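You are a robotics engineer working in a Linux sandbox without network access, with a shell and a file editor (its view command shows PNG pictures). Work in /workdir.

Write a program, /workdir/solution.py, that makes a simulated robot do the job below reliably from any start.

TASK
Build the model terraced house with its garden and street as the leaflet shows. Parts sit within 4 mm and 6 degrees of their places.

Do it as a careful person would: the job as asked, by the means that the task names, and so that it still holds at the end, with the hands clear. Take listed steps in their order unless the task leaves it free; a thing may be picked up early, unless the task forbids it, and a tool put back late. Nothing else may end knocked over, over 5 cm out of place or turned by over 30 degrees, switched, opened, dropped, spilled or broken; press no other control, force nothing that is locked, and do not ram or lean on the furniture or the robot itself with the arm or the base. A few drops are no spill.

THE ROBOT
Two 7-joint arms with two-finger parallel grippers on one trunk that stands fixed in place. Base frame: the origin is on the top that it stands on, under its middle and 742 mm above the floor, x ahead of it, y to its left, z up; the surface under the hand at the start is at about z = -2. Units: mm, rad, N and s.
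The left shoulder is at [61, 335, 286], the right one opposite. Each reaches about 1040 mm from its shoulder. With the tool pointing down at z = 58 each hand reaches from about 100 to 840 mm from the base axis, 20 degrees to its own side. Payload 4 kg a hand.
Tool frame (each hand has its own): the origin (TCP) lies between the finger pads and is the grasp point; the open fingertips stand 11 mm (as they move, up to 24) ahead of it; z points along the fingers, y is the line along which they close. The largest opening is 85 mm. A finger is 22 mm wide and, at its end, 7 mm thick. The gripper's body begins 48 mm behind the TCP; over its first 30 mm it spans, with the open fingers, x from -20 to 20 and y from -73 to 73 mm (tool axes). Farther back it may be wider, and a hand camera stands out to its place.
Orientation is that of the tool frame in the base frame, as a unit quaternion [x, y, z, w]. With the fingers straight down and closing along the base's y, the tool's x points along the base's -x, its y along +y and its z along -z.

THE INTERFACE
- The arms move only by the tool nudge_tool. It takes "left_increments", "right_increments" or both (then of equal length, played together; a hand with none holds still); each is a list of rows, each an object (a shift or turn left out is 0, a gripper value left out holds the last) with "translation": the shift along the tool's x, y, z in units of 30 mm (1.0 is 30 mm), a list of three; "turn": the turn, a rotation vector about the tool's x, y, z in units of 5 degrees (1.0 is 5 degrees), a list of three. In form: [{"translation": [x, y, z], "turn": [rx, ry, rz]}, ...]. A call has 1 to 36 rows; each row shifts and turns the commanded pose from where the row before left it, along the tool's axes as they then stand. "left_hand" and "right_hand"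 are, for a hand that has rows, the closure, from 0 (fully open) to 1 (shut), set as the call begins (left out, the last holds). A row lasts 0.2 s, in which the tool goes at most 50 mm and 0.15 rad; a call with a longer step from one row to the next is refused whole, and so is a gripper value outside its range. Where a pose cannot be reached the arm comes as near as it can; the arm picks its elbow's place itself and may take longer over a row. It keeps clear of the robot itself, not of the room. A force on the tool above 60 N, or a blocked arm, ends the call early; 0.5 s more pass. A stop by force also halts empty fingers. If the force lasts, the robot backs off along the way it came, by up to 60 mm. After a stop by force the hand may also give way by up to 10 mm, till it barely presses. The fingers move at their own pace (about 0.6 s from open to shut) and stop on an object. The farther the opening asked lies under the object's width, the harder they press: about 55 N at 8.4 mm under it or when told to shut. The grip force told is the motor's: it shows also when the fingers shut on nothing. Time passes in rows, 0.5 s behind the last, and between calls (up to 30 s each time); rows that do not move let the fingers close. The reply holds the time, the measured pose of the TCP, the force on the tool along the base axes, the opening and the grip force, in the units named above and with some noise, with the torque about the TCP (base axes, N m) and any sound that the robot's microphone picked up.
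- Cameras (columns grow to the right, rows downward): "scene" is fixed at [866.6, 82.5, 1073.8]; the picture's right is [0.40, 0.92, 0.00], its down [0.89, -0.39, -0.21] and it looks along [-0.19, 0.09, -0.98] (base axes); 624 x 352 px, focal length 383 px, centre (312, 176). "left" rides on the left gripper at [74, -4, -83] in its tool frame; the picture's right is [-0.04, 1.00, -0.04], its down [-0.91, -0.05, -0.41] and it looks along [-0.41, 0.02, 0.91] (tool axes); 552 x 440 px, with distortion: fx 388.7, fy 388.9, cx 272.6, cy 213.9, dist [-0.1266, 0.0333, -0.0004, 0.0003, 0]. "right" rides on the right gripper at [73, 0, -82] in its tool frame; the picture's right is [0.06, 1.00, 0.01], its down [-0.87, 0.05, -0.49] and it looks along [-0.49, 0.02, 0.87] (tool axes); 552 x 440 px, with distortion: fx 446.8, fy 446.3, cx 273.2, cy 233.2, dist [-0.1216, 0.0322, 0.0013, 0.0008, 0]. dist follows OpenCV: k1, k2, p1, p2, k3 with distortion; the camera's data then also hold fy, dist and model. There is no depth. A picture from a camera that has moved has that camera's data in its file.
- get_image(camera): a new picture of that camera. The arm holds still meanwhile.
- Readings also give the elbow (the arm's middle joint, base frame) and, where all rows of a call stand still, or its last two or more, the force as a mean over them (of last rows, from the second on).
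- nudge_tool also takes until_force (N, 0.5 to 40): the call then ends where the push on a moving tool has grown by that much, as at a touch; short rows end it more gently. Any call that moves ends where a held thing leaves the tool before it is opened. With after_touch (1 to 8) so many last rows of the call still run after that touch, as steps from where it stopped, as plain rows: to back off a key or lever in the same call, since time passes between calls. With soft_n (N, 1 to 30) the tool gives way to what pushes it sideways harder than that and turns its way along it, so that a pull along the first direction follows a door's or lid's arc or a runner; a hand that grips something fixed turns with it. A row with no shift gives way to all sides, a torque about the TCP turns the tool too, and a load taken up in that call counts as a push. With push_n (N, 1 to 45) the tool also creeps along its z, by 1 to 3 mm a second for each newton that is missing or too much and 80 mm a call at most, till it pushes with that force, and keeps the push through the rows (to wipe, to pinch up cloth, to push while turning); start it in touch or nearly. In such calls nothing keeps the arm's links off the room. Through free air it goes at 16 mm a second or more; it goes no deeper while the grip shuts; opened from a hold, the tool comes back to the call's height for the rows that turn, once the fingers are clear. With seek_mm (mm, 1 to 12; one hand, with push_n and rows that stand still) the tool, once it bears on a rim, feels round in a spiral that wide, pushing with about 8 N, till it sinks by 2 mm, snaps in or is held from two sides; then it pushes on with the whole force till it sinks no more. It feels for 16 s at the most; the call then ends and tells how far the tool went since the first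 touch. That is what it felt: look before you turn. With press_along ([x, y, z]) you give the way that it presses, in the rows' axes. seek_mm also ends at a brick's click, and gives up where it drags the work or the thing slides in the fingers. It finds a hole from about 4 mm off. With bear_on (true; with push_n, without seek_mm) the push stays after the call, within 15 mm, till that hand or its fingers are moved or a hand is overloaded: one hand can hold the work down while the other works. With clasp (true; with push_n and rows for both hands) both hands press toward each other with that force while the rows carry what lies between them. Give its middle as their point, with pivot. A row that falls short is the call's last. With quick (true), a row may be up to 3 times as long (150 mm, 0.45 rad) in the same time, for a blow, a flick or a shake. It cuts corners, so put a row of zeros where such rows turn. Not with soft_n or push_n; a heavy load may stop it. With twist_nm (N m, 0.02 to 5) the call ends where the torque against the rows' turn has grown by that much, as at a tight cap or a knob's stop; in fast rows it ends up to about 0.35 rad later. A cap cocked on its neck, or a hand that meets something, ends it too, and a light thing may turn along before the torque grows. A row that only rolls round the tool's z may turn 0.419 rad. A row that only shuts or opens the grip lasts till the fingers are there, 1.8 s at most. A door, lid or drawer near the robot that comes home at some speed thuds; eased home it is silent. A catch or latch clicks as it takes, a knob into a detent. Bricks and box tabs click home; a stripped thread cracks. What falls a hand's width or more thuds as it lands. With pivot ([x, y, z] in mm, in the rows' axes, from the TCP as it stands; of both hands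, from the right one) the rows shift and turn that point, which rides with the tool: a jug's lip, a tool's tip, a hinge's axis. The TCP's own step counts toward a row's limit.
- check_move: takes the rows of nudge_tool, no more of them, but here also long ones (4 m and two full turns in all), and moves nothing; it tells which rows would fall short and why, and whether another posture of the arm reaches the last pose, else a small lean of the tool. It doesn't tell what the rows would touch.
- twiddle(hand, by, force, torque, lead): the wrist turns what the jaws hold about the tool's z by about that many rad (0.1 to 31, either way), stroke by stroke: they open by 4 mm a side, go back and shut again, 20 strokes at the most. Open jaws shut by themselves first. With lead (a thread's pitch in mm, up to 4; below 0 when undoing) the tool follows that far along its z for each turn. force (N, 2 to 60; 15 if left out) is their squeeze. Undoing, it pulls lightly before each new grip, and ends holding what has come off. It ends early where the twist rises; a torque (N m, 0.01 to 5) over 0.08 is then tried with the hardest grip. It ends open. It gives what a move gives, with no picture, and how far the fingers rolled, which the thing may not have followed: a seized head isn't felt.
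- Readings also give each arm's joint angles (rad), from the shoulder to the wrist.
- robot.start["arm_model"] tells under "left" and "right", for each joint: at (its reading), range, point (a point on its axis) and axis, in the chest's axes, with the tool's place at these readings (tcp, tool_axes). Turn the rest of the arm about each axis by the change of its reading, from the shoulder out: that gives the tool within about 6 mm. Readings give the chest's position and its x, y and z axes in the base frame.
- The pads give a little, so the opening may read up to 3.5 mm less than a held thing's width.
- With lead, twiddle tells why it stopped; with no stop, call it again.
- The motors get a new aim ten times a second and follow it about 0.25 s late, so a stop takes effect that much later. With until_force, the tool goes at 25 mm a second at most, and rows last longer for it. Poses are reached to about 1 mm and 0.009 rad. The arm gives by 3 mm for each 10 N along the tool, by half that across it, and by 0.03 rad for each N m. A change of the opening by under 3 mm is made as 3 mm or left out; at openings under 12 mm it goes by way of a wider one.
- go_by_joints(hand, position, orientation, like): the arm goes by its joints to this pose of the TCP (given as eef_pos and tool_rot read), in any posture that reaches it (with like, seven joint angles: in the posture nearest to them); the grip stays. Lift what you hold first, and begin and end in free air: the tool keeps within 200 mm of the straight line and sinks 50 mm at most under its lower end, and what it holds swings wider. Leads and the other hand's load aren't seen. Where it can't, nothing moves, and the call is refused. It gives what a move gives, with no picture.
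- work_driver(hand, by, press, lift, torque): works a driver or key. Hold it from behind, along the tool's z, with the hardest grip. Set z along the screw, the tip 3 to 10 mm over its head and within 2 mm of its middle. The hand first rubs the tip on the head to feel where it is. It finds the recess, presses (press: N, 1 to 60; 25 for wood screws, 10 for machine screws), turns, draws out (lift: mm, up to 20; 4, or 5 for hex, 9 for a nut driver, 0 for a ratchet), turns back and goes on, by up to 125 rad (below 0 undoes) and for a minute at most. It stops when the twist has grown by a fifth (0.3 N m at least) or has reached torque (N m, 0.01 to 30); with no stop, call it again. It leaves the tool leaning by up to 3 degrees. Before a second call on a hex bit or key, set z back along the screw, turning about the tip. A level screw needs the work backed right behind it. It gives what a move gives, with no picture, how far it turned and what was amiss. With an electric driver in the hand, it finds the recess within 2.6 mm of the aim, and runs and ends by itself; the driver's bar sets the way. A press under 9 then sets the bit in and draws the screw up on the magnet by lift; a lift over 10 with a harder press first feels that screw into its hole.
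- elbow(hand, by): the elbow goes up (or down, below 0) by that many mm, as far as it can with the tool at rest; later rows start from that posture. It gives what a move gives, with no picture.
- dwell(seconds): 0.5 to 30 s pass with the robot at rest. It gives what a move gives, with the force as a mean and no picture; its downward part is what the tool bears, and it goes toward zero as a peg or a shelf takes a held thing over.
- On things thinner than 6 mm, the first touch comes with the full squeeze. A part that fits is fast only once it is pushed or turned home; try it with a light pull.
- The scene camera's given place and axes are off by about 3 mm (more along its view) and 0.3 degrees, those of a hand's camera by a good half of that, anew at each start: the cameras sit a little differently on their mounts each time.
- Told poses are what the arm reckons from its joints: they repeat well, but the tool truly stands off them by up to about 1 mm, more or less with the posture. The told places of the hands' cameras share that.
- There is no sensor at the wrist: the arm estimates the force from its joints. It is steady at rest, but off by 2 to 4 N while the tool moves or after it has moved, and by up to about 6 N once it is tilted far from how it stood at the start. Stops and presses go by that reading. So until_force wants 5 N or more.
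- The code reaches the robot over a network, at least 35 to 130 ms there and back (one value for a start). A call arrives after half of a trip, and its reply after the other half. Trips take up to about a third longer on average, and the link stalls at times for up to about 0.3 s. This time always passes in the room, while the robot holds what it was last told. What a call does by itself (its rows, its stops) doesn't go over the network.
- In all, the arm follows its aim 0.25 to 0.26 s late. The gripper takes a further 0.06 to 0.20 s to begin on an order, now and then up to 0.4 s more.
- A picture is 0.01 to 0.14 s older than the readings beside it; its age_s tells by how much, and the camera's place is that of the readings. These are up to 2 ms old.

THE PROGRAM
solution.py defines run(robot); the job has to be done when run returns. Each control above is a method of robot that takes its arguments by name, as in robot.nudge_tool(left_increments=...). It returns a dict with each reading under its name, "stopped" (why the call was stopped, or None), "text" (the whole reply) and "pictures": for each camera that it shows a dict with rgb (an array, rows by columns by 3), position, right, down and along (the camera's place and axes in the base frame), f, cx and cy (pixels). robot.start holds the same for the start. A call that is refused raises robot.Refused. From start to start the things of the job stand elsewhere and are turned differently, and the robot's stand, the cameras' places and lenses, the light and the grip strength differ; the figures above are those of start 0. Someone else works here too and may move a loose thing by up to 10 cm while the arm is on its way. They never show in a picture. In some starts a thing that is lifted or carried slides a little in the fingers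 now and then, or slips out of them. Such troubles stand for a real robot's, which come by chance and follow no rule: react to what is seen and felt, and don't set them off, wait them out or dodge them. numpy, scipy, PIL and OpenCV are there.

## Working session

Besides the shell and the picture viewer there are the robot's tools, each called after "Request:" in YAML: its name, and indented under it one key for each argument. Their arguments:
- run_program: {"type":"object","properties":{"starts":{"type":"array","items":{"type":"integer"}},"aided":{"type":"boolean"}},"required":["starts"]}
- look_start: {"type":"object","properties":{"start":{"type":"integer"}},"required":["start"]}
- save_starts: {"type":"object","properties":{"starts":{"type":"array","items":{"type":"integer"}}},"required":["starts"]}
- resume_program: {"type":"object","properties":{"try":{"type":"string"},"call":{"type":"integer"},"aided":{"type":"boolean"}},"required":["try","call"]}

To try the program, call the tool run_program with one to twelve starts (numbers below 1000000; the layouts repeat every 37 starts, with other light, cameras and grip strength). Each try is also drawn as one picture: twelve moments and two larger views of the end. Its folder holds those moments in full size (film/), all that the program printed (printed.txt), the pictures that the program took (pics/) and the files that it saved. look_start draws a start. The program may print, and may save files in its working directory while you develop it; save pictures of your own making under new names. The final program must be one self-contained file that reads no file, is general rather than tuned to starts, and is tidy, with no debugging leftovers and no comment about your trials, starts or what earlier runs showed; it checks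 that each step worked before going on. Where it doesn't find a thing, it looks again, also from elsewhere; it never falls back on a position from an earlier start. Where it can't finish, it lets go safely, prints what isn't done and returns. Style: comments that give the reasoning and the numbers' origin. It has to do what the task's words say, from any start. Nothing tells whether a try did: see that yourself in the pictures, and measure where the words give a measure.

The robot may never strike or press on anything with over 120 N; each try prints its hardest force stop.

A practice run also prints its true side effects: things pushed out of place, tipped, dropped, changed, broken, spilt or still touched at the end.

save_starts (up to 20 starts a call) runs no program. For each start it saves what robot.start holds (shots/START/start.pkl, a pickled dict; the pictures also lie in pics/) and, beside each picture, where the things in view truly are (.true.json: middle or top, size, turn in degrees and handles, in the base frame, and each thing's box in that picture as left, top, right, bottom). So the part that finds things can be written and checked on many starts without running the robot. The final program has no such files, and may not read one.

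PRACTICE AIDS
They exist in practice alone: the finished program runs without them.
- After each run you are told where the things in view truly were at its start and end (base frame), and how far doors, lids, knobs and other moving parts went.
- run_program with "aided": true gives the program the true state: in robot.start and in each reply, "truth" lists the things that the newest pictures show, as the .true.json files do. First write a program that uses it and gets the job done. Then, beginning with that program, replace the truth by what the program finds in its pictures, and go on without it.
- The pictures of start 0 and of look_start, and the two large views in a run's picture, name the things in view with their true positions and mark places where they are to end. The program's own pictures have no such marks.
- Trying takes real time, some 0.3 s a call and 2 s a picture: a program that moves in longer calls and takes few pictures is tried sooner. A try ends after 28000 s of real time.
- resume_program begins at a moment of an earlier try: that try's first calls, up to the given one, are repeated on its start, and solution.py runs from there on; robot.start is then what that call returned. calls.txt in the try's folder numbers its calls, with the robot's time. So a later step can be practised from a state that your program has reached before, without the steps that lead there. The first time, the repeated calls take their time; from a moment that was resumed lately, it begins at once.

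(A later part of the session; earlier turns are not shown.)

View /workdir/tmp/hands.png

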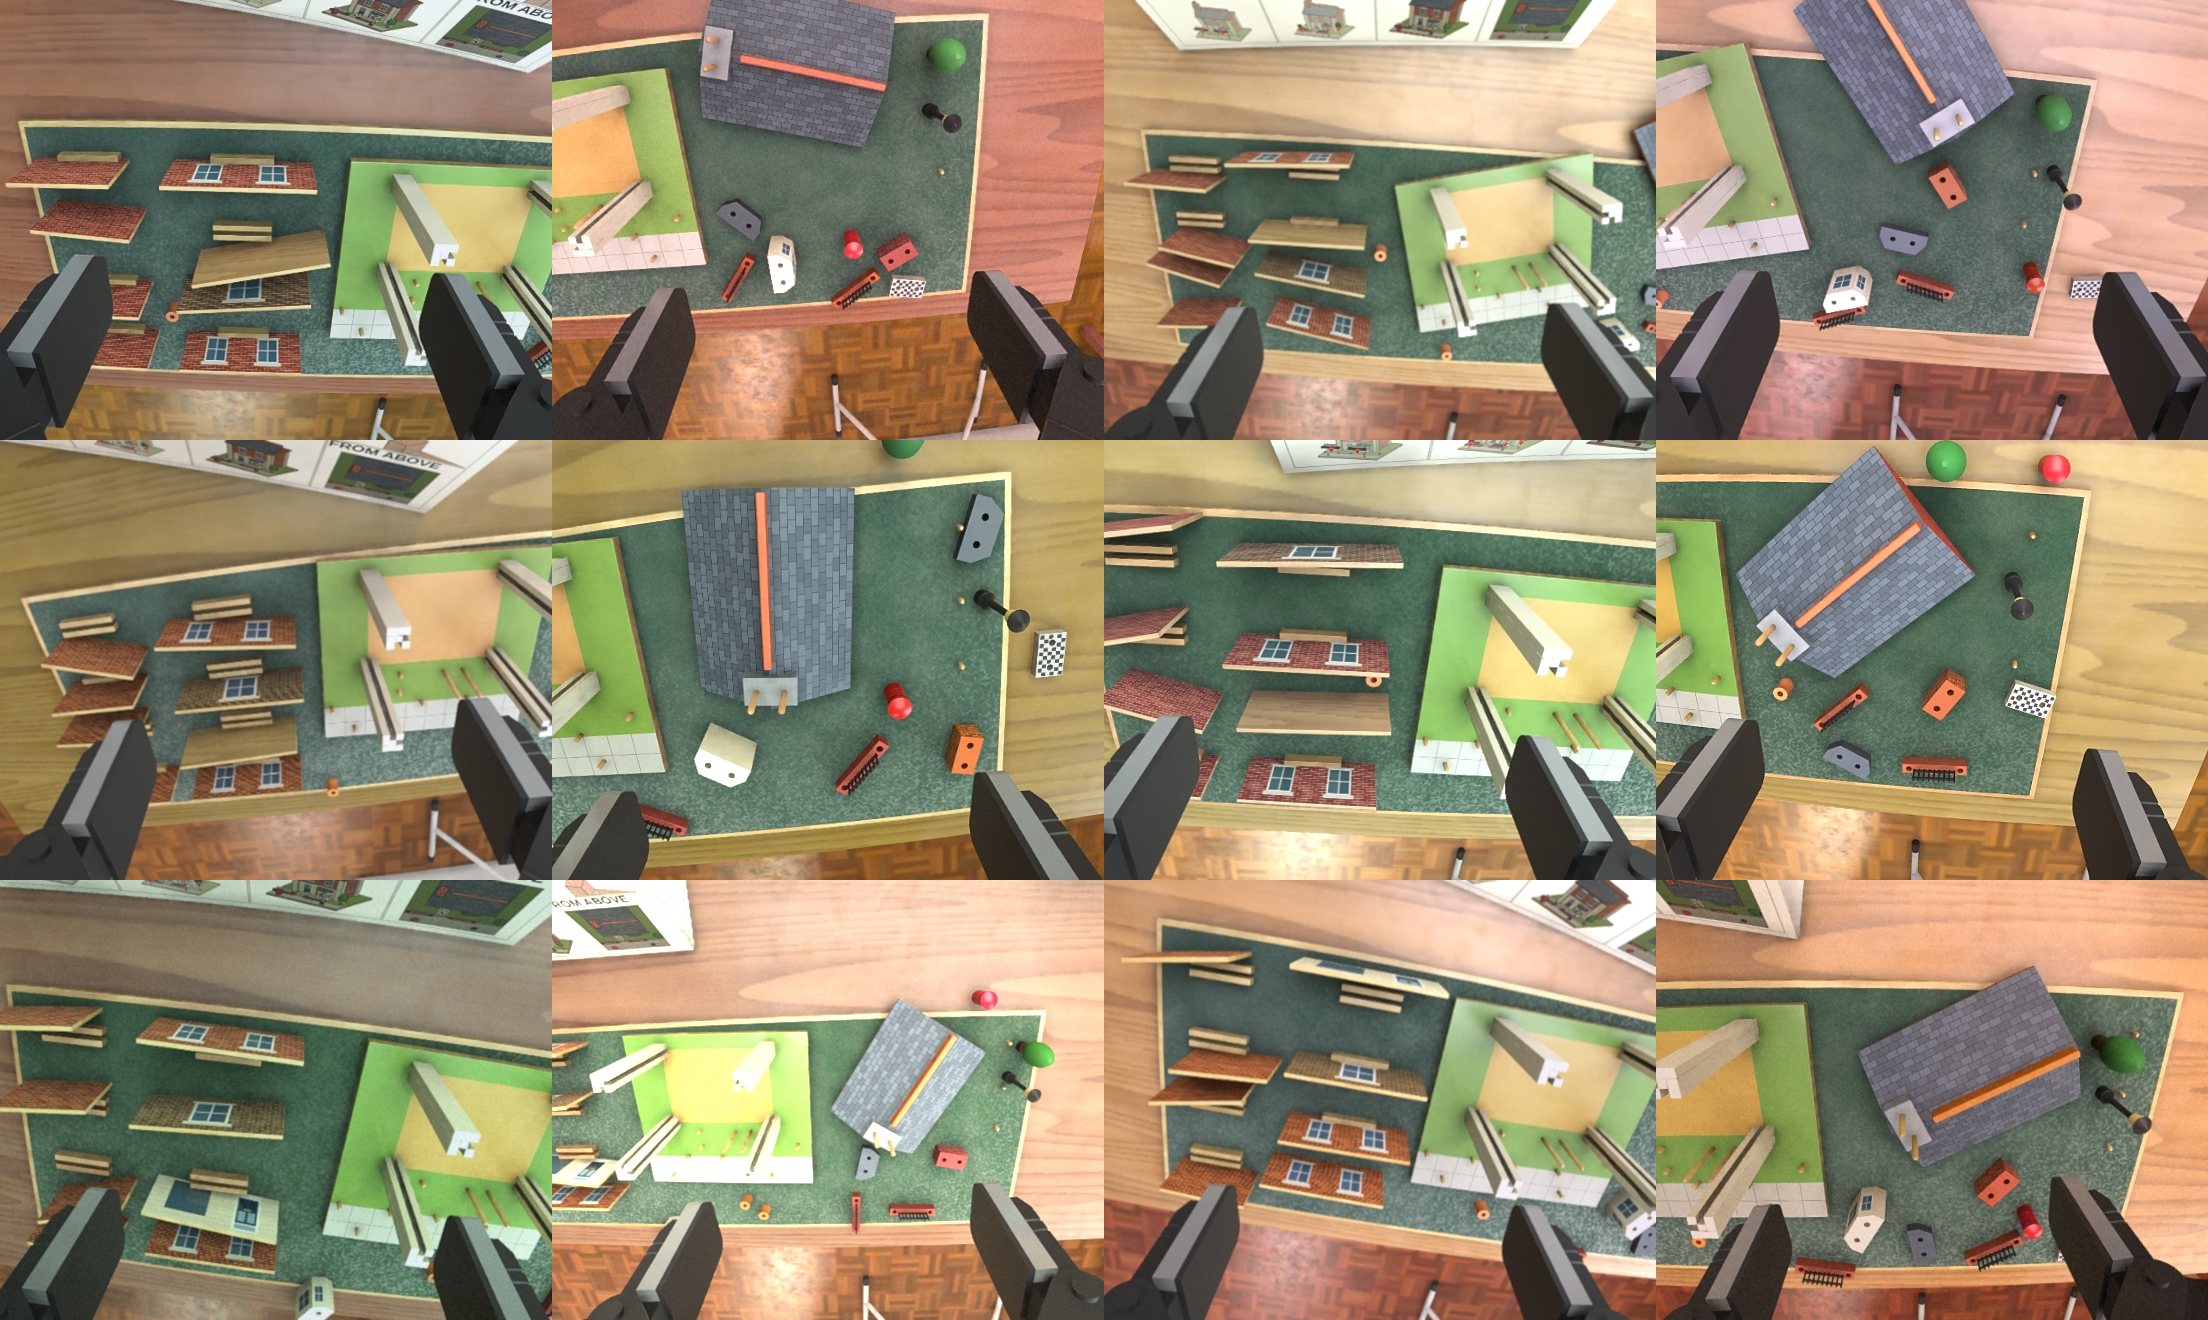

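```bash
cd /workdir; python3 -c "
import pickle, numpy as np
d=pickle.load(open('shots/0/start.pkl','rb'))
p=d['pictures']['scene']
def ray(u,v): return p['along']+p['right']*(u-p['cx'])/p['f']+p['down']*(v-p['cy'])/p['f']
for u,v in [(143.7,121.7),(278,84.5),(82,24.5)]:
    r=ray(u,v)
    for z in (0,100,200,300): print(u,v,np.round(p['position']+r*(z-p['position'][2])/r[2]))
"
mkdir -p dev; cat > dev/base.py <<'EOF'
import numpy as np, pickle, time
from scipy.spatial.transform import Rotation as Rot
def down(yaw_deg, tilt_deg=0.0):
    """tool pointing down; yaw 0: camera on the robot's side. tilt: about tool y"""
    R0=np.array([[-1,0,0],[0,1,0],[0,0,-1.]])
    return Rot.from_euler('z',yaw_deg,degrees=True).as_matrix()@R0@Rot.from_euler('y',tilt_deg,degrees=True).as_matrix()
class Bot:
    def __init__(s,robot):
        s.r=robot; s.last=robot.start; s.n=0
    def pose(s,h): return np.array(s.last[h+'_eef_pos'],float), Rot.from_quat(s.last[h+'_tool_rot']).as_matrix()
    def rows(s,p0,R0,p1,R1,step=40,astep=0.14):
        rv=Rot.from_matrix(R0.T@R1).as_rotvec()
        n=int(max(1,np.ceil(np.linalg.norm(p1-p0)/step),np.ceil(np.linalg.norm(rv)/astep)))
        out=[]
        for i in range(n):
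            Ri=R0@Rot.from_rotvec(rv*i/n).as_matrix()
            out.append({'translation':(Ri.T@(p1-p0)/n/30).tolist(),'turn':(np.degrees(rv/n)/5).tolist()})
        return out
    def move(s,h,p,R=None,hand=None,step=40,**kw):
        p0,R0=s.pose(h)
        if R is None: R=R0
        rows=s.rows(p0,R0,np.array(p,float),R,step)
        for i in range(0,len(rows),36):
            a={h+'_increments':rows[i:i+36]}
            if hand is not None: a[h+'_hand']=hand
            s.last=s.r.nudge_tool(**a,**kw)
            if s.last['stopped']: print('STOP',s.last['stopped']); break
        q,Q=s.pose(h)
        print(h,'to',np.round(p,1),'err',np.round(q-p,1),np.round(np.degrees(Rot.from_matrix(Q@R.T).as_rotvec()),2),'t',s.last['time_s'],'q',s.last[h+'_joint angles'],'F',s.last[h+'_ft_force'], list(s.last.get('pictures',{}).keys()))
        return s.last
    def pic(s,c):
        r=s.r.get_image(camera=c)
        pickle.dump(r,open(f'pic_{s.n:03d}.pkl','wb')); s.n+=1
        return r
EOF
cat > dev/e1.py <<'EOF'
def run(robot):
    b=Bot(robot)
    b.move('right',[400,-30,420],down(0,25))
    print(b.last['text'])
    r=b.pic('right'); print(r['text']); print(r.keys()); print(r.get('truth'))
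    b.move('right',[400,-30,400],down(0,55))
    b.pic('right'); b.pic('scene')
    b.move('right',[400,-30,340],down(0,70))
    b.pic('right')
EOF
cat dev/base.py dev/e1.py > solution.py
```

```text
143.7 121.7 [ 301. -214.    0.]
143.7 121.7 [ 354. -186.  100.]
143.7 121.7 [ 406. -159.  200.]
143.7 121.7 [ 459. -131.  300.]
278 84.5 [351. 197.   0.]
278 84.5 [399. 186. 100.]
278 84.5 [447. 175. 200.]
278 84.5 [495. 165. 300.]
82 24.5 [ -85. -289.    0.]
82 24.5 [   4. -254.  100.]
82 24.5 [  93. -220.  200.]
82 24.5 [ 181. -185.  300.]
```

Request:
run_program:
  starts: [0]
  aided: true

```text
start 0: the program ran to its end; ended at 4 s after 7 calls; force stops 0; side effects: none; picture: runs/003_start0/film.png
truly, at the start (base frame, mm): model house plot middle [550.0, 170.0, 77.0], turned 92.0 degrees; yard wall middle [582.0, -46.0, 38.0], turned -83.0 degrees; front door wall middle [542.0, -31.0, 38.0], turned 104.0 degrees; two window wall middle [455.0, -53.0, 38.0], turned -88.0 degrees; two window wall middle [670.0, -47.0, 38.0], turned 92.0 degrees; plain brick wall middle [602.0, -196.0, 38.0], turned -88.0 degrees; plain brick wall middle [674.0, -194.0, 38.0], turned 91.0 degrees; plain brick wall middle [460.0, -208.0, 38.0], turned -89.0 degrees; plain brick wall middle [509.0, -196.0, 38.0], turned -93.0 degrees; bay window middle [652.0, 384.0, 29.0], turned -177.0 degrees; bay roof middle [600.0, 341.0, 12.0], turned -134.0 degrees; slate roof middle [443.0, 411.0, 49.0], turned 76.0 degrees; chimney stack middle [651.0, 515.0, 18.0], turned -149.0 degrees; chimney pot middle [635.0, -127.0, 16.0], turned 169.0 degrees; tiled path middle [706.0, 531.0, 11.0], turned 171.0 degrees; garden railing middle [678.0, 326.0, 22.0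], turned 147.0 degrees
truly, at the end (base frame, mm): model house plot middle [550.0, 170.0, 77.0], turned 92.0 degrees; yard wall middle [582.0, -46.0, 38.0], turned -83.0 degrees; front door wall middle [542.0, -31.0, 38.0], turned 104.0 degrees; two window wall middle [455.0, -53.0, 38.0], turned -88.0 degrees; two window wall middle [670.0, -47.0, 38.0], turned 92.0 degrees; plain brick wall middle [602.0, -196.0, 38.0], turned -88.0 degrees; plain brick wall middle [674.0, -194.0, 38.0], turned 91.0 degrees; plain brick wall middle [460.0, -208.0, 38.0], turned -89.0 degrees; plain brick wall middle [509.0, -196.0, 38.0], turned -93.0 degrees; bay window middle [652.0, 384.0, 29.0], turned -177.0 degrees; bay roof middle [600.0, 341.0, 12.0], turned -134.0 degrees; slate roof middle [443.0, 411.0, 49.0], turned 76.0 degrees; chimney stack middle [651.0, 515.0, 18.0], turned -149.0 degrees; chimney pot middle [635.0, -127.0, 16.0], turned 169.0 degrees; chimney pot middle [720.0, 243.0, 16.0], turned -144.0 degrees; tiled path middle [706.0, 531.0, 11.0], turned 171.0 degrees
', 'centre': [550.0, 170.0, 77.0], 'size': [238.0, 218.0, 142.0], 'yaw': 92.0, 'tilt': 0, 'foot_top_z': [6.0, 148.0]}, {'name': 'yard wall', 'centre': [582.0, -46.0, 38.0], 'size': [132.0, 4.0, 65.0], 'yaw': -83.0, 'tilt': 0, 'foot_top_z': [6.0, 71.0]}, {'name': 'front door wall', 'centre': [542.0, -31.0, 38.0], 'size': [132.0, 4.0, 65.0], 'yaw': 104.0, 'tilt': 0, 'foot_top_z': [6.0, 71.0]}, {'name': 'two window wall', 'centre': [455.0, -53.0, 38.0], 'size': [132.0, 4.0, 65.0], 'yaw': -88.0, 'tilt': 0, 'foot_top_z': [6.0, 71.0]}, {'name': 'two window wall', 'centre': [670.0, -47.0, 38.0], 'size': [132.0, 4.0, 65.0], 'yaw': 92.0, 'tilt': 0, 'foot_top_z': [6.0, 71.0]}, {'name': 'plain brick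 wall', 'centre': [602.0, -196.0, 38.0], 'size': [92.0, 4.0, 65.0], 'yaw': -88.0, 'tilt': 0, 'foot_top_z': [6.0, 71.0]}, {'name': 'plain brick wall', 'centre': [674.0, -194.0, 38.0], 'size': [92.0, 4.0, 65.0], 'yaw': 91.0, 'tilt': 0, 'foot_top_z': [6.0, 71.0]}, {'name': 'plain brick wall', 'centre': [460.0, -208.0, 38.0], 'size': [92.0, 4.0, 65.0], 'yaw': -89.0, 'tilt': 0, 'foot_top_z': [6.0, 71.0]}, {'name': 'plain brick wall', 'centre': [509.0, -196.0, 38.0], 'size': [92.0, 4.0, 65.0], 'yaw': -93.0, 'tilt': 0, 'foot_top_z': [6.0, 71.0]}, {'name': 'bay window', 'centre': [652.0, 384.0, 29.0], 'size': [48.0, 24.0, 46.0], 'yaw': -177.0, 'tilt': 0, 'foot_top_z': [6.0, 52.0]}, {'name': 'bay roof', 'centre': [600.0, 341.0, 12.0], 'size': [52.0, 26.0, 11.0], 'yaw': -134.0, 'tilt': 0, 'foot_top_z': [6.0, 17.0]}, {'name': 'slate roof', 'centre': [443.0, 411.0, 49.0], 'size': [165.0, 131.0, 86.0], 'yaw': 76.0, 'tilt': 0, 'foot_top_z': [6.0, 93.0]}, {'name': 'chimney stack', 'centre': [651.0, 515.0, 18.0], 'size': [22.0, 40.0, 24.0], 'yaw': -149.0, 'tilt': 0, 'foot_top_z': [6.0, 30.0]}, {'name': 'chimney pot', 'centre': [635.0, -127.0, 16.0], 'size': [14.0, 14.0, 19.0], 'yaw': 169.0, 'tilt': 0, 'foot_top_z': [6.0, 25.0]}, {'name': 'chimney pot', 'centre': [720.0, 243.0, 16.0], 'size': [14.0, 14.0, 19.0], 'yaw': -144.0, 'tilt': 0, 'foot_top_z': [6.0, 25.0]}, {'name': 'tiled path', 'centre': [706.0, 531.0, 11.0], 'size': [26.0, 42.0, 10.0], 'yaw': 171.0, 'tilt': 0, 'foot_top_z': [6.0, 16.0]}]
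right to [400 -30 400] err [-3.5  0.3  7.9] [  0.26 -32.85  -0.  ] t 2.9 q [0.386, 0.634, -0.504, 0.778, 0.003, 2.053, 2.3] F [-0.8, 1.7, -3.1] []
right to [400 -30 340] err [-4.  -0.3 66.3] [  0.45 -47.4   -0.17] t 4.1 q [0.38, 0.634, -0.506, 0.785, -0.003, 2.049, 2.304] F [-2.7, 1.4, -0.4] []
```

```bash
cd /workdir; ls -R runs/003_start0; cut -c1-400 runs/003_start0/printed.txt | head -60; cat runs/003_start0/calls.txt | cut -c1-200
```

```text
runs/003_start0:
calls.txt
film
film.png
pic_000.pkl
pic_001.pkl
pic_002.pkl
pic_003.pkl
pics
printed.txt
solution.py

runs/003_start0/film:
00_0s.png
01_0s.png
02_0s.png
03_3s.png
04_3s.png
05_3s.png
06_3s.png
07_3s.png
08_3s.png
09_4s.png
10_4s.png
11_4s.png

runs/003_start0/pics:
000_left.json
000_left.png
000_right.json
000_right.png
000_scene.json
000_scene.png
002_right.json
002_right.png
004_right.json
004_right.png
005_scene.json
005_scene.png
007_right.json
007_right.png
right to [400 -30 420] err [ -3.5   0.2 -12.1] [ 0.02 -3.44  0.11] t 2.0 q [0.389, 0.63, -0.503, 0.782, 0.009, 2.049, 2.3] F [-1.7, 2.0, -3.0] []
time_s: 2.0
left_eef_pos: [496.6, 427.9, 323.8]
left_tool_rot: [0.0, 1.0, 0.0, 0.0]
left_ft_force: [-0.2, 0.0, -0.1]
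left_moment: [0.03, 0.03, 0.01]
left_width: 85.2
left_grasp_force: 0.0
left_joint angles: [0.159, 0.353, 0.562, 1.415, -0.187, 1.428, -2.74]
left_elbow: [208.2, 313.0, 679.0]
right_eef_pos: [396.5, -29.8, 407.9]
right_tool_rot: [-0.001, 0.982, 0.0, -0.187]
right_ft_force: [-1.7, 2.0, -3.0]
right_moment: [-0.22, -0.11, 0.21]
right_width: 85.2
right_grasp_force: 0.1
right_joint angles: [0.389, 0.63, -0.503, 0.782, 0.009, 2.049, 2.3]
right_elbow: [289.0, -243.1, 628.2]
right hand out of reach, approached as far as the arm can: row 4 (row 4: joint 6 at its end (1 is at the shoulder); short by 12.0 mm and 0.052 rad)
right joints allow a turn about the tool's z of: [5.411, -0.698]
chest position: [-0.0, 0.2, 285.8]
chest axes: [[1.0, 0.0, 0.0], [0.0, 1.0, 0.0], [0.0, 0.0, 1.0]]
taken
dict_keys(['stopped', 'text', 'taken', 'truth', 'pictures'])
[{'name': 'model house plot', 'centre': [550.0, 170.0, 77.0], 'size': [238.0, 218.0, 142.0], 'yaw': 92.0, 'tilt': 0, 'foot_top_z': [6.0, 148.0]}, {'name': 'yard wall', 'centre': [582.0, -46.0, 38.0], 'size': [132.0, 4.0, 65.0], 'yaw': -83.0, 'tilt': 0, 'foot_top_z': [6.0, 71.0]}, {'name': 'front door wall', 'centre': [542.0, -31.0, 38.0], 'size': [132.0, 4.0, 65.0], 'yaw': 104.0, 'tilt': 0, 'foot_
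right to [400 -30 400] err [-3.5  0.3  7.9] [  0.26 -32.85  -0.  ] t 2.9 q [0.386, 0.634, -0.504, 0.778, 0.003, 2.053, 2.3] F [-0.8, 1.7, -3.1] []
right to [400 -30 340] err [-4.  -0.3 66.3] [  0.45 -47.4   -0.17] t 4.1 q [0.38, 0.634, -0.506, 0.785, -0.003, 2.049, 2.304] F [-2.7, 1.4, -0.4] []
1 2.0 s nudge_tool
2 2.1 s get_image
3 2.9 s nudge_tool
4 3.1 s get_image
5 3.2 s get_image
6 4.1 s nudge_tool
7 4.2 s get_image
```

View /workdir/runs/003_start0/film.png

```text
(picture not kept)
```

```bash
cd /workdir; cat >> dev/base.py <<'EOF'
def mount(robot,h):
    s=robot.start; p=s['pictures'][h]
    R=Rot.from_quat(s[h+'_tool_rot']).as_matrix()
    return R.T@(p['position']-np.array(s[h+'_eef_pos'])), R.T@p['along']
def look(b,h,target,R,dist):
    c,a=mount(b.r,h)
    b.move(h,np.array(target,float)-R@(c+a*dist),R)
    return b.pic(h)
EOF
cat > dev/e1.py <<'EOF'
def run(robot):
    b=Bot(robot)
    b.move('right',[400,-30,330],down(-90))
    b.move('right',[400,-30,330],down(-187))
    o=np.array([301,-214,0.]); u=np.array([50,411,0.]); v=np.array([-155,18,255.])
    look(b,'right',o+u*.5+v*.5,down(-187,-15),380)
    for fv in (0.72,0.45,0.17):
        for fu in (0.25,0.75):
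            look(b,'right',o+u*fu+v*fv,down(-187,-25),190)
    b.move('right',[400,-30,330],down(-187))
EOF
cat dev/base.py dev/e1.py > solution.py
```

```text
(no output)
```

Request:
run_program:
  starts: [0]
  aided: true

```text
start 0: the program ran to its end; ended at 23 s after 17 calls; force stops 0; side effects: none; picture: runs/004_start0/film.png
truly, at the start (base frame, mm): model house plot middle [550.0, 170.0, 77.0], turned 92.0 degrees; yard wall middle [582.0, -46.0, 38.0], turned -83.0 degrees; front door wall middle [542.0, -31.0, 38.0], turned 104.0 degrees; two window wall middle [455.0, -53.0, 38.0], turned -88.0 degrees; two window wall middle [670.0, -47.0, 38.0], turned 92.0 degrees; plain brick wall middle [602.0, -196.0, 38.0], turned -88.0 degrees; plain brick wall middle [674.0, -194.0, 38.0], turned 91.0 degrees; plain brick wall middle [460.0, -208.0, 38.0], turned -89.0 degrees; plain brick wall middle [509.0, -196.0, 38.0], turned -93.0 degrees; bay window middle [652.0, 384.0, 29.0], turned -177.0 degrees; bay roof middle [600.0, 341.0, 12.0], turned -134.0 degrees; slate roof middle [443.0, 411.0, 49.0], turned 76.0 degrees; chimney stack middle [651.0, 515.0, 18.0], turned -149.0 degrees; chimney pot middle [635.0, -127.0, 16.0], turned 169.0 degrees; tiled path middle [706.0, 531.0, 11.0], turned 171.0 degrees; garden railing middle [678.0, 326.0, 22.0], turned 147.0 degrees
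truly, at the end (base frame, mm): model house plot middle [550.0, 170.0, 77.0], turned 92.0 degrees; yard wall middle [582.0, -46.0, 38.0], turned -83.0 degrees; front door wall middle [542.0, -31.0, 38.0], turned 104.0 degrees; two window wall middle [455.0, -53.0, 38.0], turned -88.0 degrees; two window wall middle [670.0, -47.0, 38.0], turned 92.0 degrees; plain brick wall middle [602.0, -196.0, 38.0], turned -88.0 degrees; plain brick wall middle [674.0, -194.0, 38.0], turned 91.0 degrees; plain brick wall middle [460.0, -208.0, 38.0], turned -89.0 degrees; plain brick wall middle [509.0, -196.0, 38.0], turned -93.0 degrees; bay window middle [652.0, 384.0, 29.0], turned -177.0 degrees; bay roof middle [600.0, 341.0, 12.0], turned -134.0 degrees; slate roof middle [443.0, 411.0, 49.0], turned 76.0 degrees; chimney stack middle [651.0, 515.0, 18.0], turned -149.0 degrees; chimney pot middle [635.0, -127.0, 16.0], turned 169.0 degrees; tiled path middle [706.0, 531.0, 11.0], turned 171.0 degrees; garden railing middle [678.0, 326.0, 22.0], turned 147.0 degrees
right to [400 -30 330] err [-0.4  0.3 -0.6] [-0.    0.16 -0.  ] t 3.0 q [0.857, 0.346, 0.202, 1.367, -0.072, 1.44, 0.915] F [-3.3, 1.5, -1.8] []
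right to [400 -30 330] err [ 0.3 -0.3 -0.4] [-0.01 -0.23 -0.22] t 6.3 q [1.072, 0.36, 0.522, 1.379, -0.175, 1.447, -0.681] F [-1.6, -0.3, -1.4] []
right to [423.6 -10.9 339. ] err [-0.2 -0.5  0.7] [-0.06 -0.03  0.42] t 7.3 q [0.838, 0.585, 0.471, 1.023, -0.393, 1.808, -0.572] F [-2.7, 1.5, -3.2] []
right to [256.8 -99.5 251.1] err [-1.   0.9 -0.4] [ 0.17 -0.25 -0.09] t 9.3 q [0.937, 0.293, 0.461, 1.829, -0.374, 1.431, -0.469] F [-1.4, 2.2, -1.2] []
right to [281.8 106.  251.1] err [ 0.3  0.9 -0.6] [-0.1   0.35  0.1 ] t 11.5 q [1.07, 0.648, 0.37, 1.248, -0.546, 1.597, -0.785] F [-1.8, 2.6, -1.6] []
right to [ 298.7 -104.4  182.3] err [-0.4 -1.1  0. ] [ 0.05  0.   -0.18] t 13.6 q [0.822, 0.466, 0.436, 1.834, -0.417, 1.306, -0.316] F [-1.6, 2.4, -2.6] []
right to [323.7 101.1 182.3] err [-0.2  1.4 -0.5] [-0.26 -0.11  0.01] t 15.7 q [1.009, 0.768, 0.377, 1.257, -0.567, 1.506, -0.674] F [-2.4, -0.9, -2.7] []
right to [ 342.1 -109.4  110.9] err [ 0.4 -0.8 -0.7] [ 0.2   0.11 -0.09] t 17.7 q [0.731, 0.658, 0.417, 1.785, -0.48, 1.201, -0.185] F [-2.2, 1.3, -1.5] []
right to [367.1  96.1 110.9] err [-0.3  0.2  1. ] [ 0.12 -0.14  0.16] t 20.5 q [0.923, 0.904, 0.351, 1.218, -0.579, 1.426, -0.581] F [-2.4, 2.0, -4.5] []
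right to [400 -30 330] err [ 0.  -0.7  0.2] [ 0.01  0.23 -0.34] t 22.8 q [1.087, 0.367, 0.555, 1.375, -0.194, 1.457, -0.667] F [-2.2, 0.7, -1.5] []
```

```bash
cd /workdir; ls runs/004_start0/pics/*.png; python3 -c "
import cv2, numpy as np, glob
f=sorted(glob.glob('runs/004_start0/pics/*_right.png'))[1:]
ims=[cv2.resize(cv2.imread(x)[::-1,::-1],None,fx=1.8,fy=1.8,interpolation=cv2.INTER_CUBIC) for x in f]
cv2.imwrite('tmp/a.png',ims[0])
cv2.imwrite('tmp/b.png',np.hstack(ims[1:3]))
cv2.imwrite('tmp/c.png',np.hstack(ims[3:5]))
cv2.imwrite('tmp/d.png',np.hstack(ims[5:7]))
"
```

```text
runs/004_start0/pics/000_left.png
runs/004_start0/pics/000_right.png
runs/004_start0/pics/000_scene.png
runs/004_start0/pics/005_right.png
runs/004_start0/pics/007_right.png
runs/004_start0/pics/010_right.png
runs/004_start0/pics/012_right.png
runs/004_start0/pics/014_right.png
runs/004_start0/pics/017_right.png
runs/004_start0/pics/019_right.png
```

View /workdir/tmp/a.png

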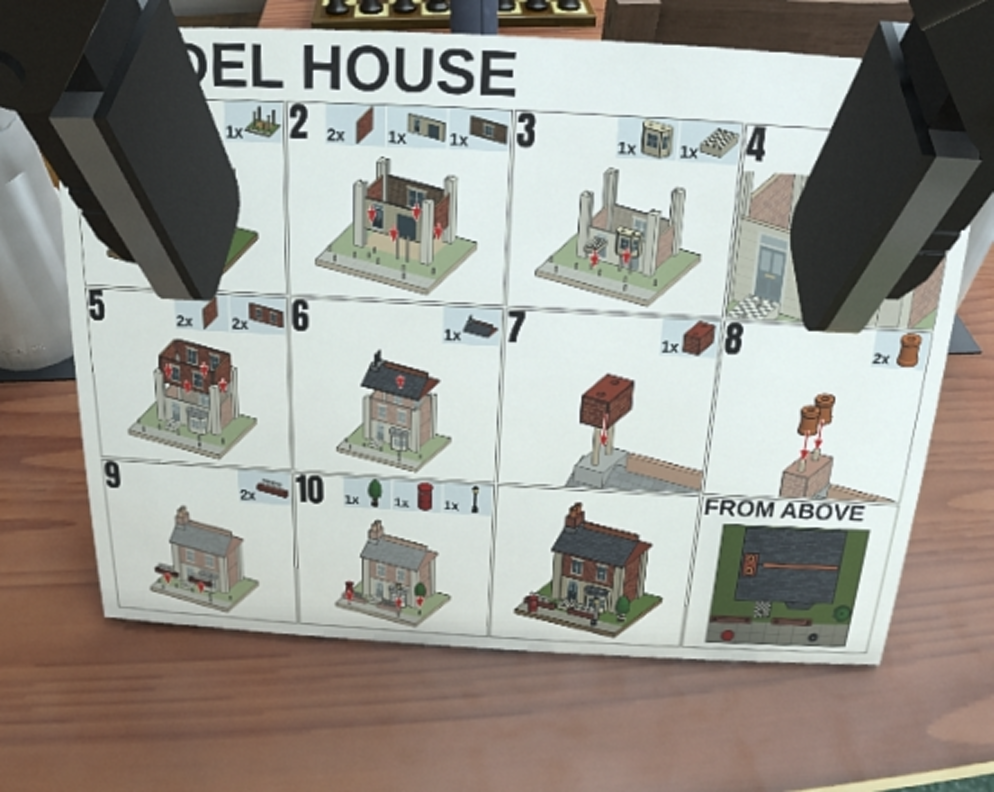

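View /workdir/tmp/b.png

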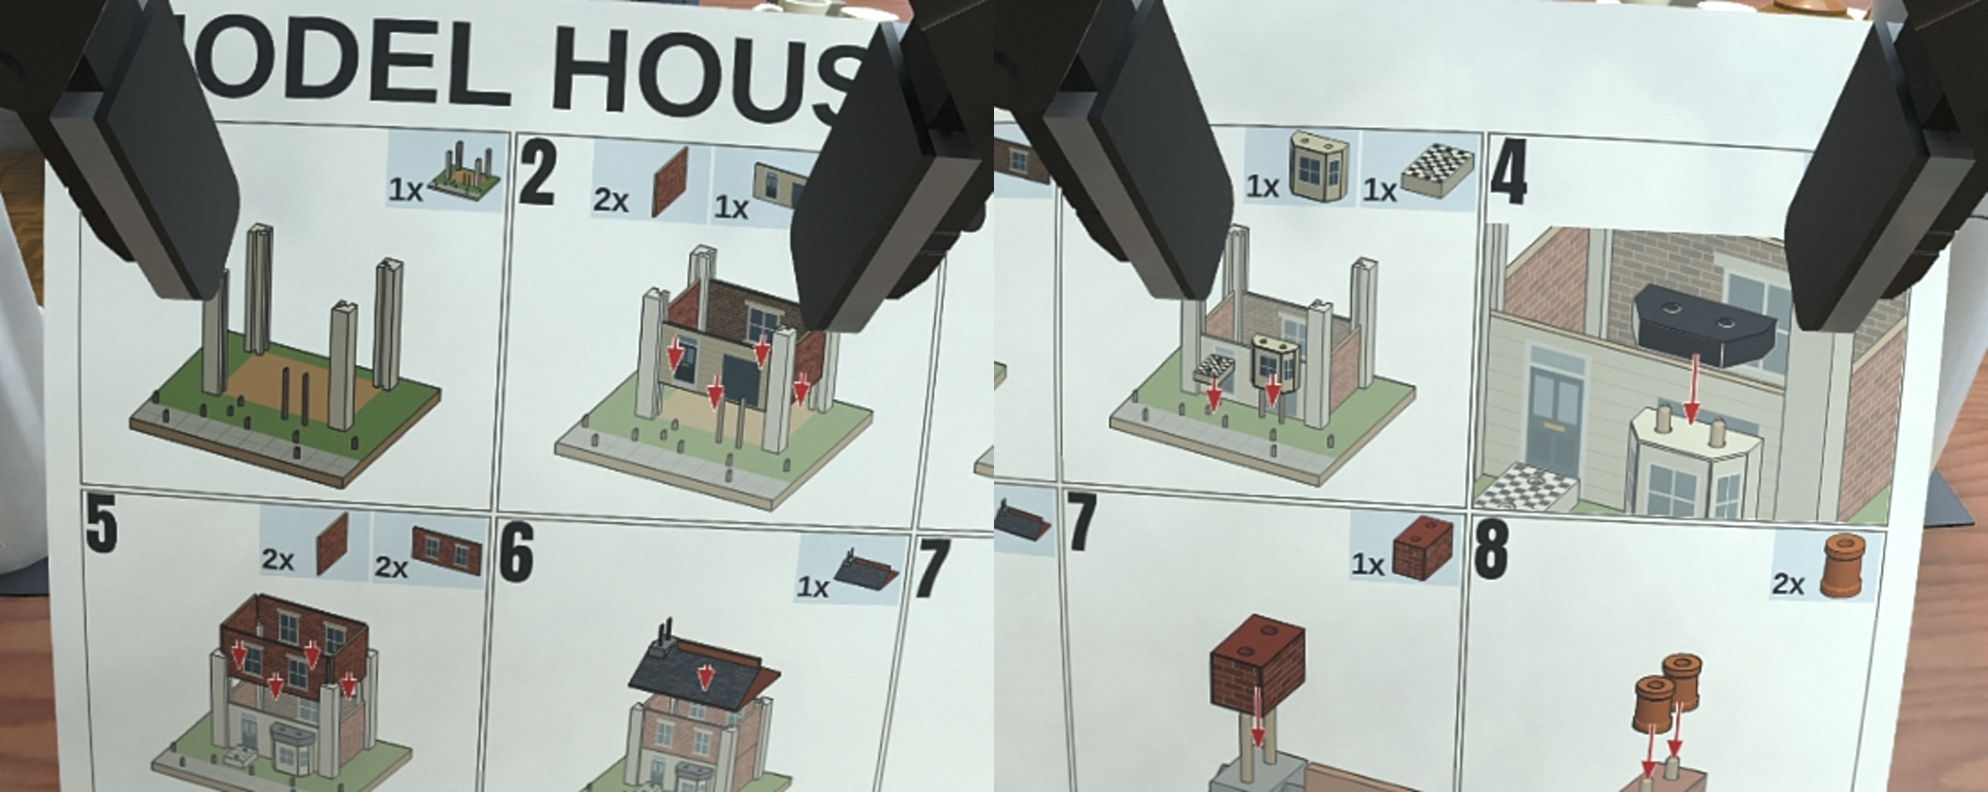

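View /workdir/tmp/d.png

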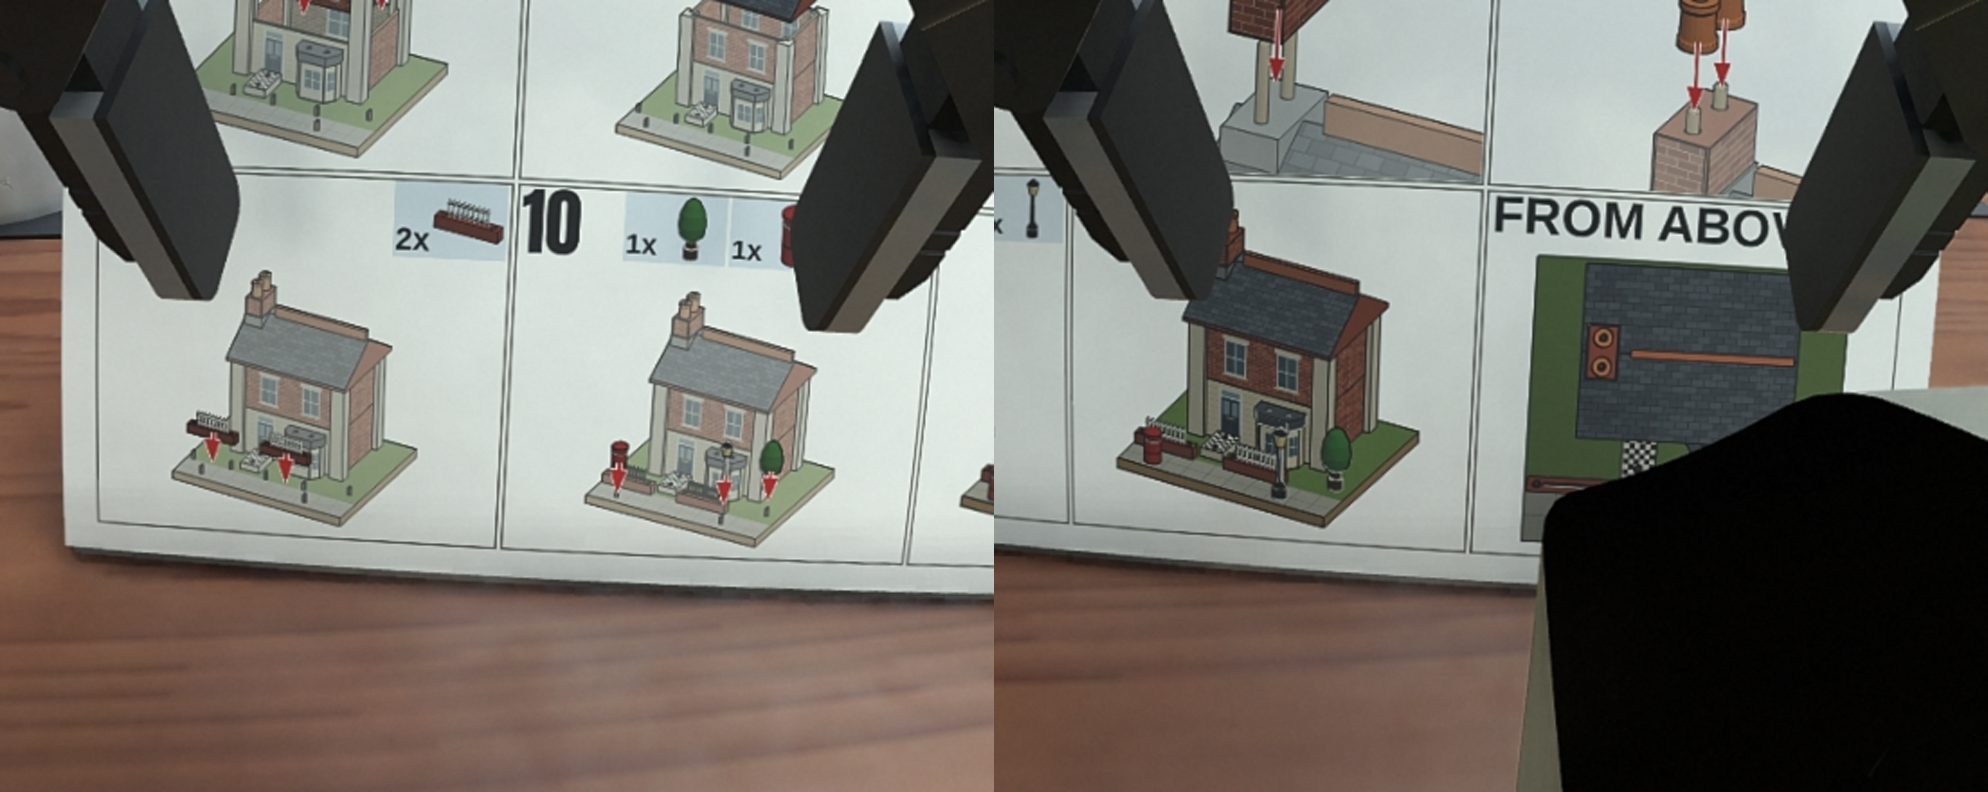

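```bash
cd /workdir
sed -i "s/        print(h,'to'/        log(h,'to'/" dev/base.py
cat >> dev/base.py <<'EOF'
def log(*a):
    with open('log.txt','a') as f: print(*a,file=f)
EOF
cat > dev/e2.py <<'EOF'
def run(robot):
    b=Bot(robot)
    h='right'
    b.move('left',[450,560,330])
    for yaw in (0,-90,-180,-270):
        look(b,h,[560,170,40],down(yaw,8),330)
    # posts
    look(b,h,[503,98,148],down(-270,10),125)
    look(b,h,[603,101,148],down(-180,10),125)
    look(b,h,[640,110,20],down(-180,10),240)
    look(b,h,[640,230,20],down(-180,10),240)
    look(b,h,[620,170,50],down(-180,-22),240)
    b.move(h,[560,100,220],down(-90))
    look(b,h,[603,101,140],down(-45,-15),150)
    look(b,h,[598,241,140],down(20,-15),150)
    b.move(h,[500,-100,260],down(0))
    look(b,h,[560,-120,40],down(0,15),330)
    look(b,h,[455,-53,70],down(-88,0),150)
    look(b,h,[635,-127,20],down(-88,10),175)
    look(b,h,[542,-31,50],down(-180,-10),200)
    b.move(h,[500,-150,300],down(-180))
    h='left'
    look(b,h,[443,411,60],down(0,15),260)
    look(b,h,[443,411,50],down(-100,-25),230)
    look(b,h,[465,600,40],down(-100,-25),170)
    look(b,h,[465,600,40],down(-170,-25),170)
    look(b,h,[443,411,50],down(-190,-25),230)
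    b.move(h,[650,420,200],down(-180))
    for yaw,t in ((-180,-15),(-90,-25),(-90,15),(0,0)):
        look(b,h,[640,350,20],down(yaw,t),185)
        look(b,h,[675,495,15],down(yaw,t),175)
    b.move(h,[500,420,300],down(-90))
EOF
cat dev/base.py dev/e2.py > solution.py
python3 -c "
import json
for i in range(12):
    T=json.load(open(f'shots/{i}/pics/000_scene.true.json'))['things']
    print(i,T[0]['centre'],T[0]['size'],T[0]['yaw'],T[0]['foot_top_z'],[(t['name'],t['tilt']) for t in T if t['tilt']])
"
```

```text
0 [550.0, 170.0, 77.0] [238.0, 218.0, 142.0] 92.0 [6.0, 148.0] []
1 [507.0, 91.0, 66.0] [225.0, 206.0, 134.0] 99.0 [-1.0, 133.0] [('slate roof', 6)]
2 [524.0, 168.0, 74.0] [227.0, 208.0, 135.0] 91.0 [7.0, 142.0] []
3 [565.0, 85.0, 71.0] [231.0, 212.0, 138.0] 89.0 [2.0, 140.0] []
4 [520.0, 175.0, 68.0] [226.0, 207.0, 134.0] 85.0 [1.0, 135.0] []
5 [537.0, 52.0, 77.0] [239.0, 219.0, 143.0] 85.0 [5.0, 148.0] []
6 [516.0, 40.0, 73.0] [237.0, 218.0, 141.0] 82.0 [2.0, 143.0] []
7 [486.0, 68.0, 65.0] [222.0, 204.0, 133.0] 82.0 [-2.0, 131.0] []
8 [548.0, 88.0, 73.0] [226.0, 208.0, 135.0] 99.0 [5.0, 140.0] []
9 [539.0, 149.0, 75.0] [234.0, 215.0, 140.0] 83.0 [5.0, 145.0] []
10 [541.0, 67.0, 76.0] [231.0, 212.0, 138.0] 92.0 [7.0, 145.0] [('tiled path', 13)]
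11 [540.0, 93.0, 70.0] [235.0, 215.0, 140.0] -172.0 [0.0, 140.0] []
```

Request:
run_program:
  starts: [0]
  aided: true

```text
start 0: the program ran to its end; ended at 87 s after 62 calls; force stops 0; side effects: none; picture: runs/005_start0/film.png
truly, at the start (base frame, mm): model house plot middle [550.0, 170.0, 77.0], turned 92.0 degrees; yard wall middle [582.0, -46.0, 38.0], turned -83.0 degrees; front door wall middle [542.0, -31.0, 38.0], turned 104.0 degrees; two window wall middle [455.0, -53.0, 38.0], turned -88.0 degrees; two window wall middle [670.0, -47.0, 38.0], turned 92.0 degrees; plain brick wall middle [602.0, -196.0, 38.0], turned -88.0 degrees; plain brick wall middle [674.0, -194.0, 38.0], turned 91.0 degrees; plain brick wall middle [460.0, -208.0, 38.0], turned -89.0 degrees; plain brick wall middle [509.0, -196.0, 38.0], turned -93.0 degrees; bay window middle [652.0, 384.0, 29.0], turned -177.0 degrees; bay roof middle [600.0, 341.0, 12.0], turned -134.0 degrees; slate roof middle [443.0, 411.0, 49.0], turned 76.0 degrees; chimney stack middle [651.0, 515.0, 18.0], turned -149.0 degrees; chimney pot middle [635.0, -127.0, 16.0], turned 169.0 degrees; tiled path middle [706.0, 531.0, 11.0], turned 171.0 degrees; garden railing middle [678.0, 326.0, 22.0], turned 147.0 degrees
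truly, at the end (base frame, mm): model house plot middle [550.0, 170.0, 77.0], turned 92.0 degrees; yard wall middle [582.0, -46.0, 38.0], turned -83.0 degrees; front door wall middle [542.0, -31.0, 38.0], turned 104.0 degrees; two window wall middle [455.0, -53.0, 38.0], turned -88.0 degrees; two window wall middle [670.0, -47.0, 38.0], turned 92.0 degrees; plain brick wall middle [602.0, -196.0, 38.0], turned -88.0 degrees; plain brick wall middle [674.0, -194.0, 38.0], turned 91.0 degrees; plain brick wall middle [460.0, -208.0, 38.0], turned -89.0 degrees; plain brick wall middle [509.0, -196.0, 38.0], turned -93.0 degrees; bay window middle [590.0, 397.0, 29.0], turned -176.0 degrees; bay roof middle [600.0, 341.0, 12.0], turned -134.0 degrees; slate roof middle [443.0, 411.0, 49.0], turned 76.0 degrees; chimney stack middle [651.0, 515.0, 18.0], turned -149.0 degrees; chimney pot middle [635.0, -127.0, 16.0], turned 169.0 degrees; tiled path middle [706.0, 531.0, 11.0], turned 171.0 degrees; garden railing middle [678.0, 326.0, 22.0], turned 147.0 degrees
```

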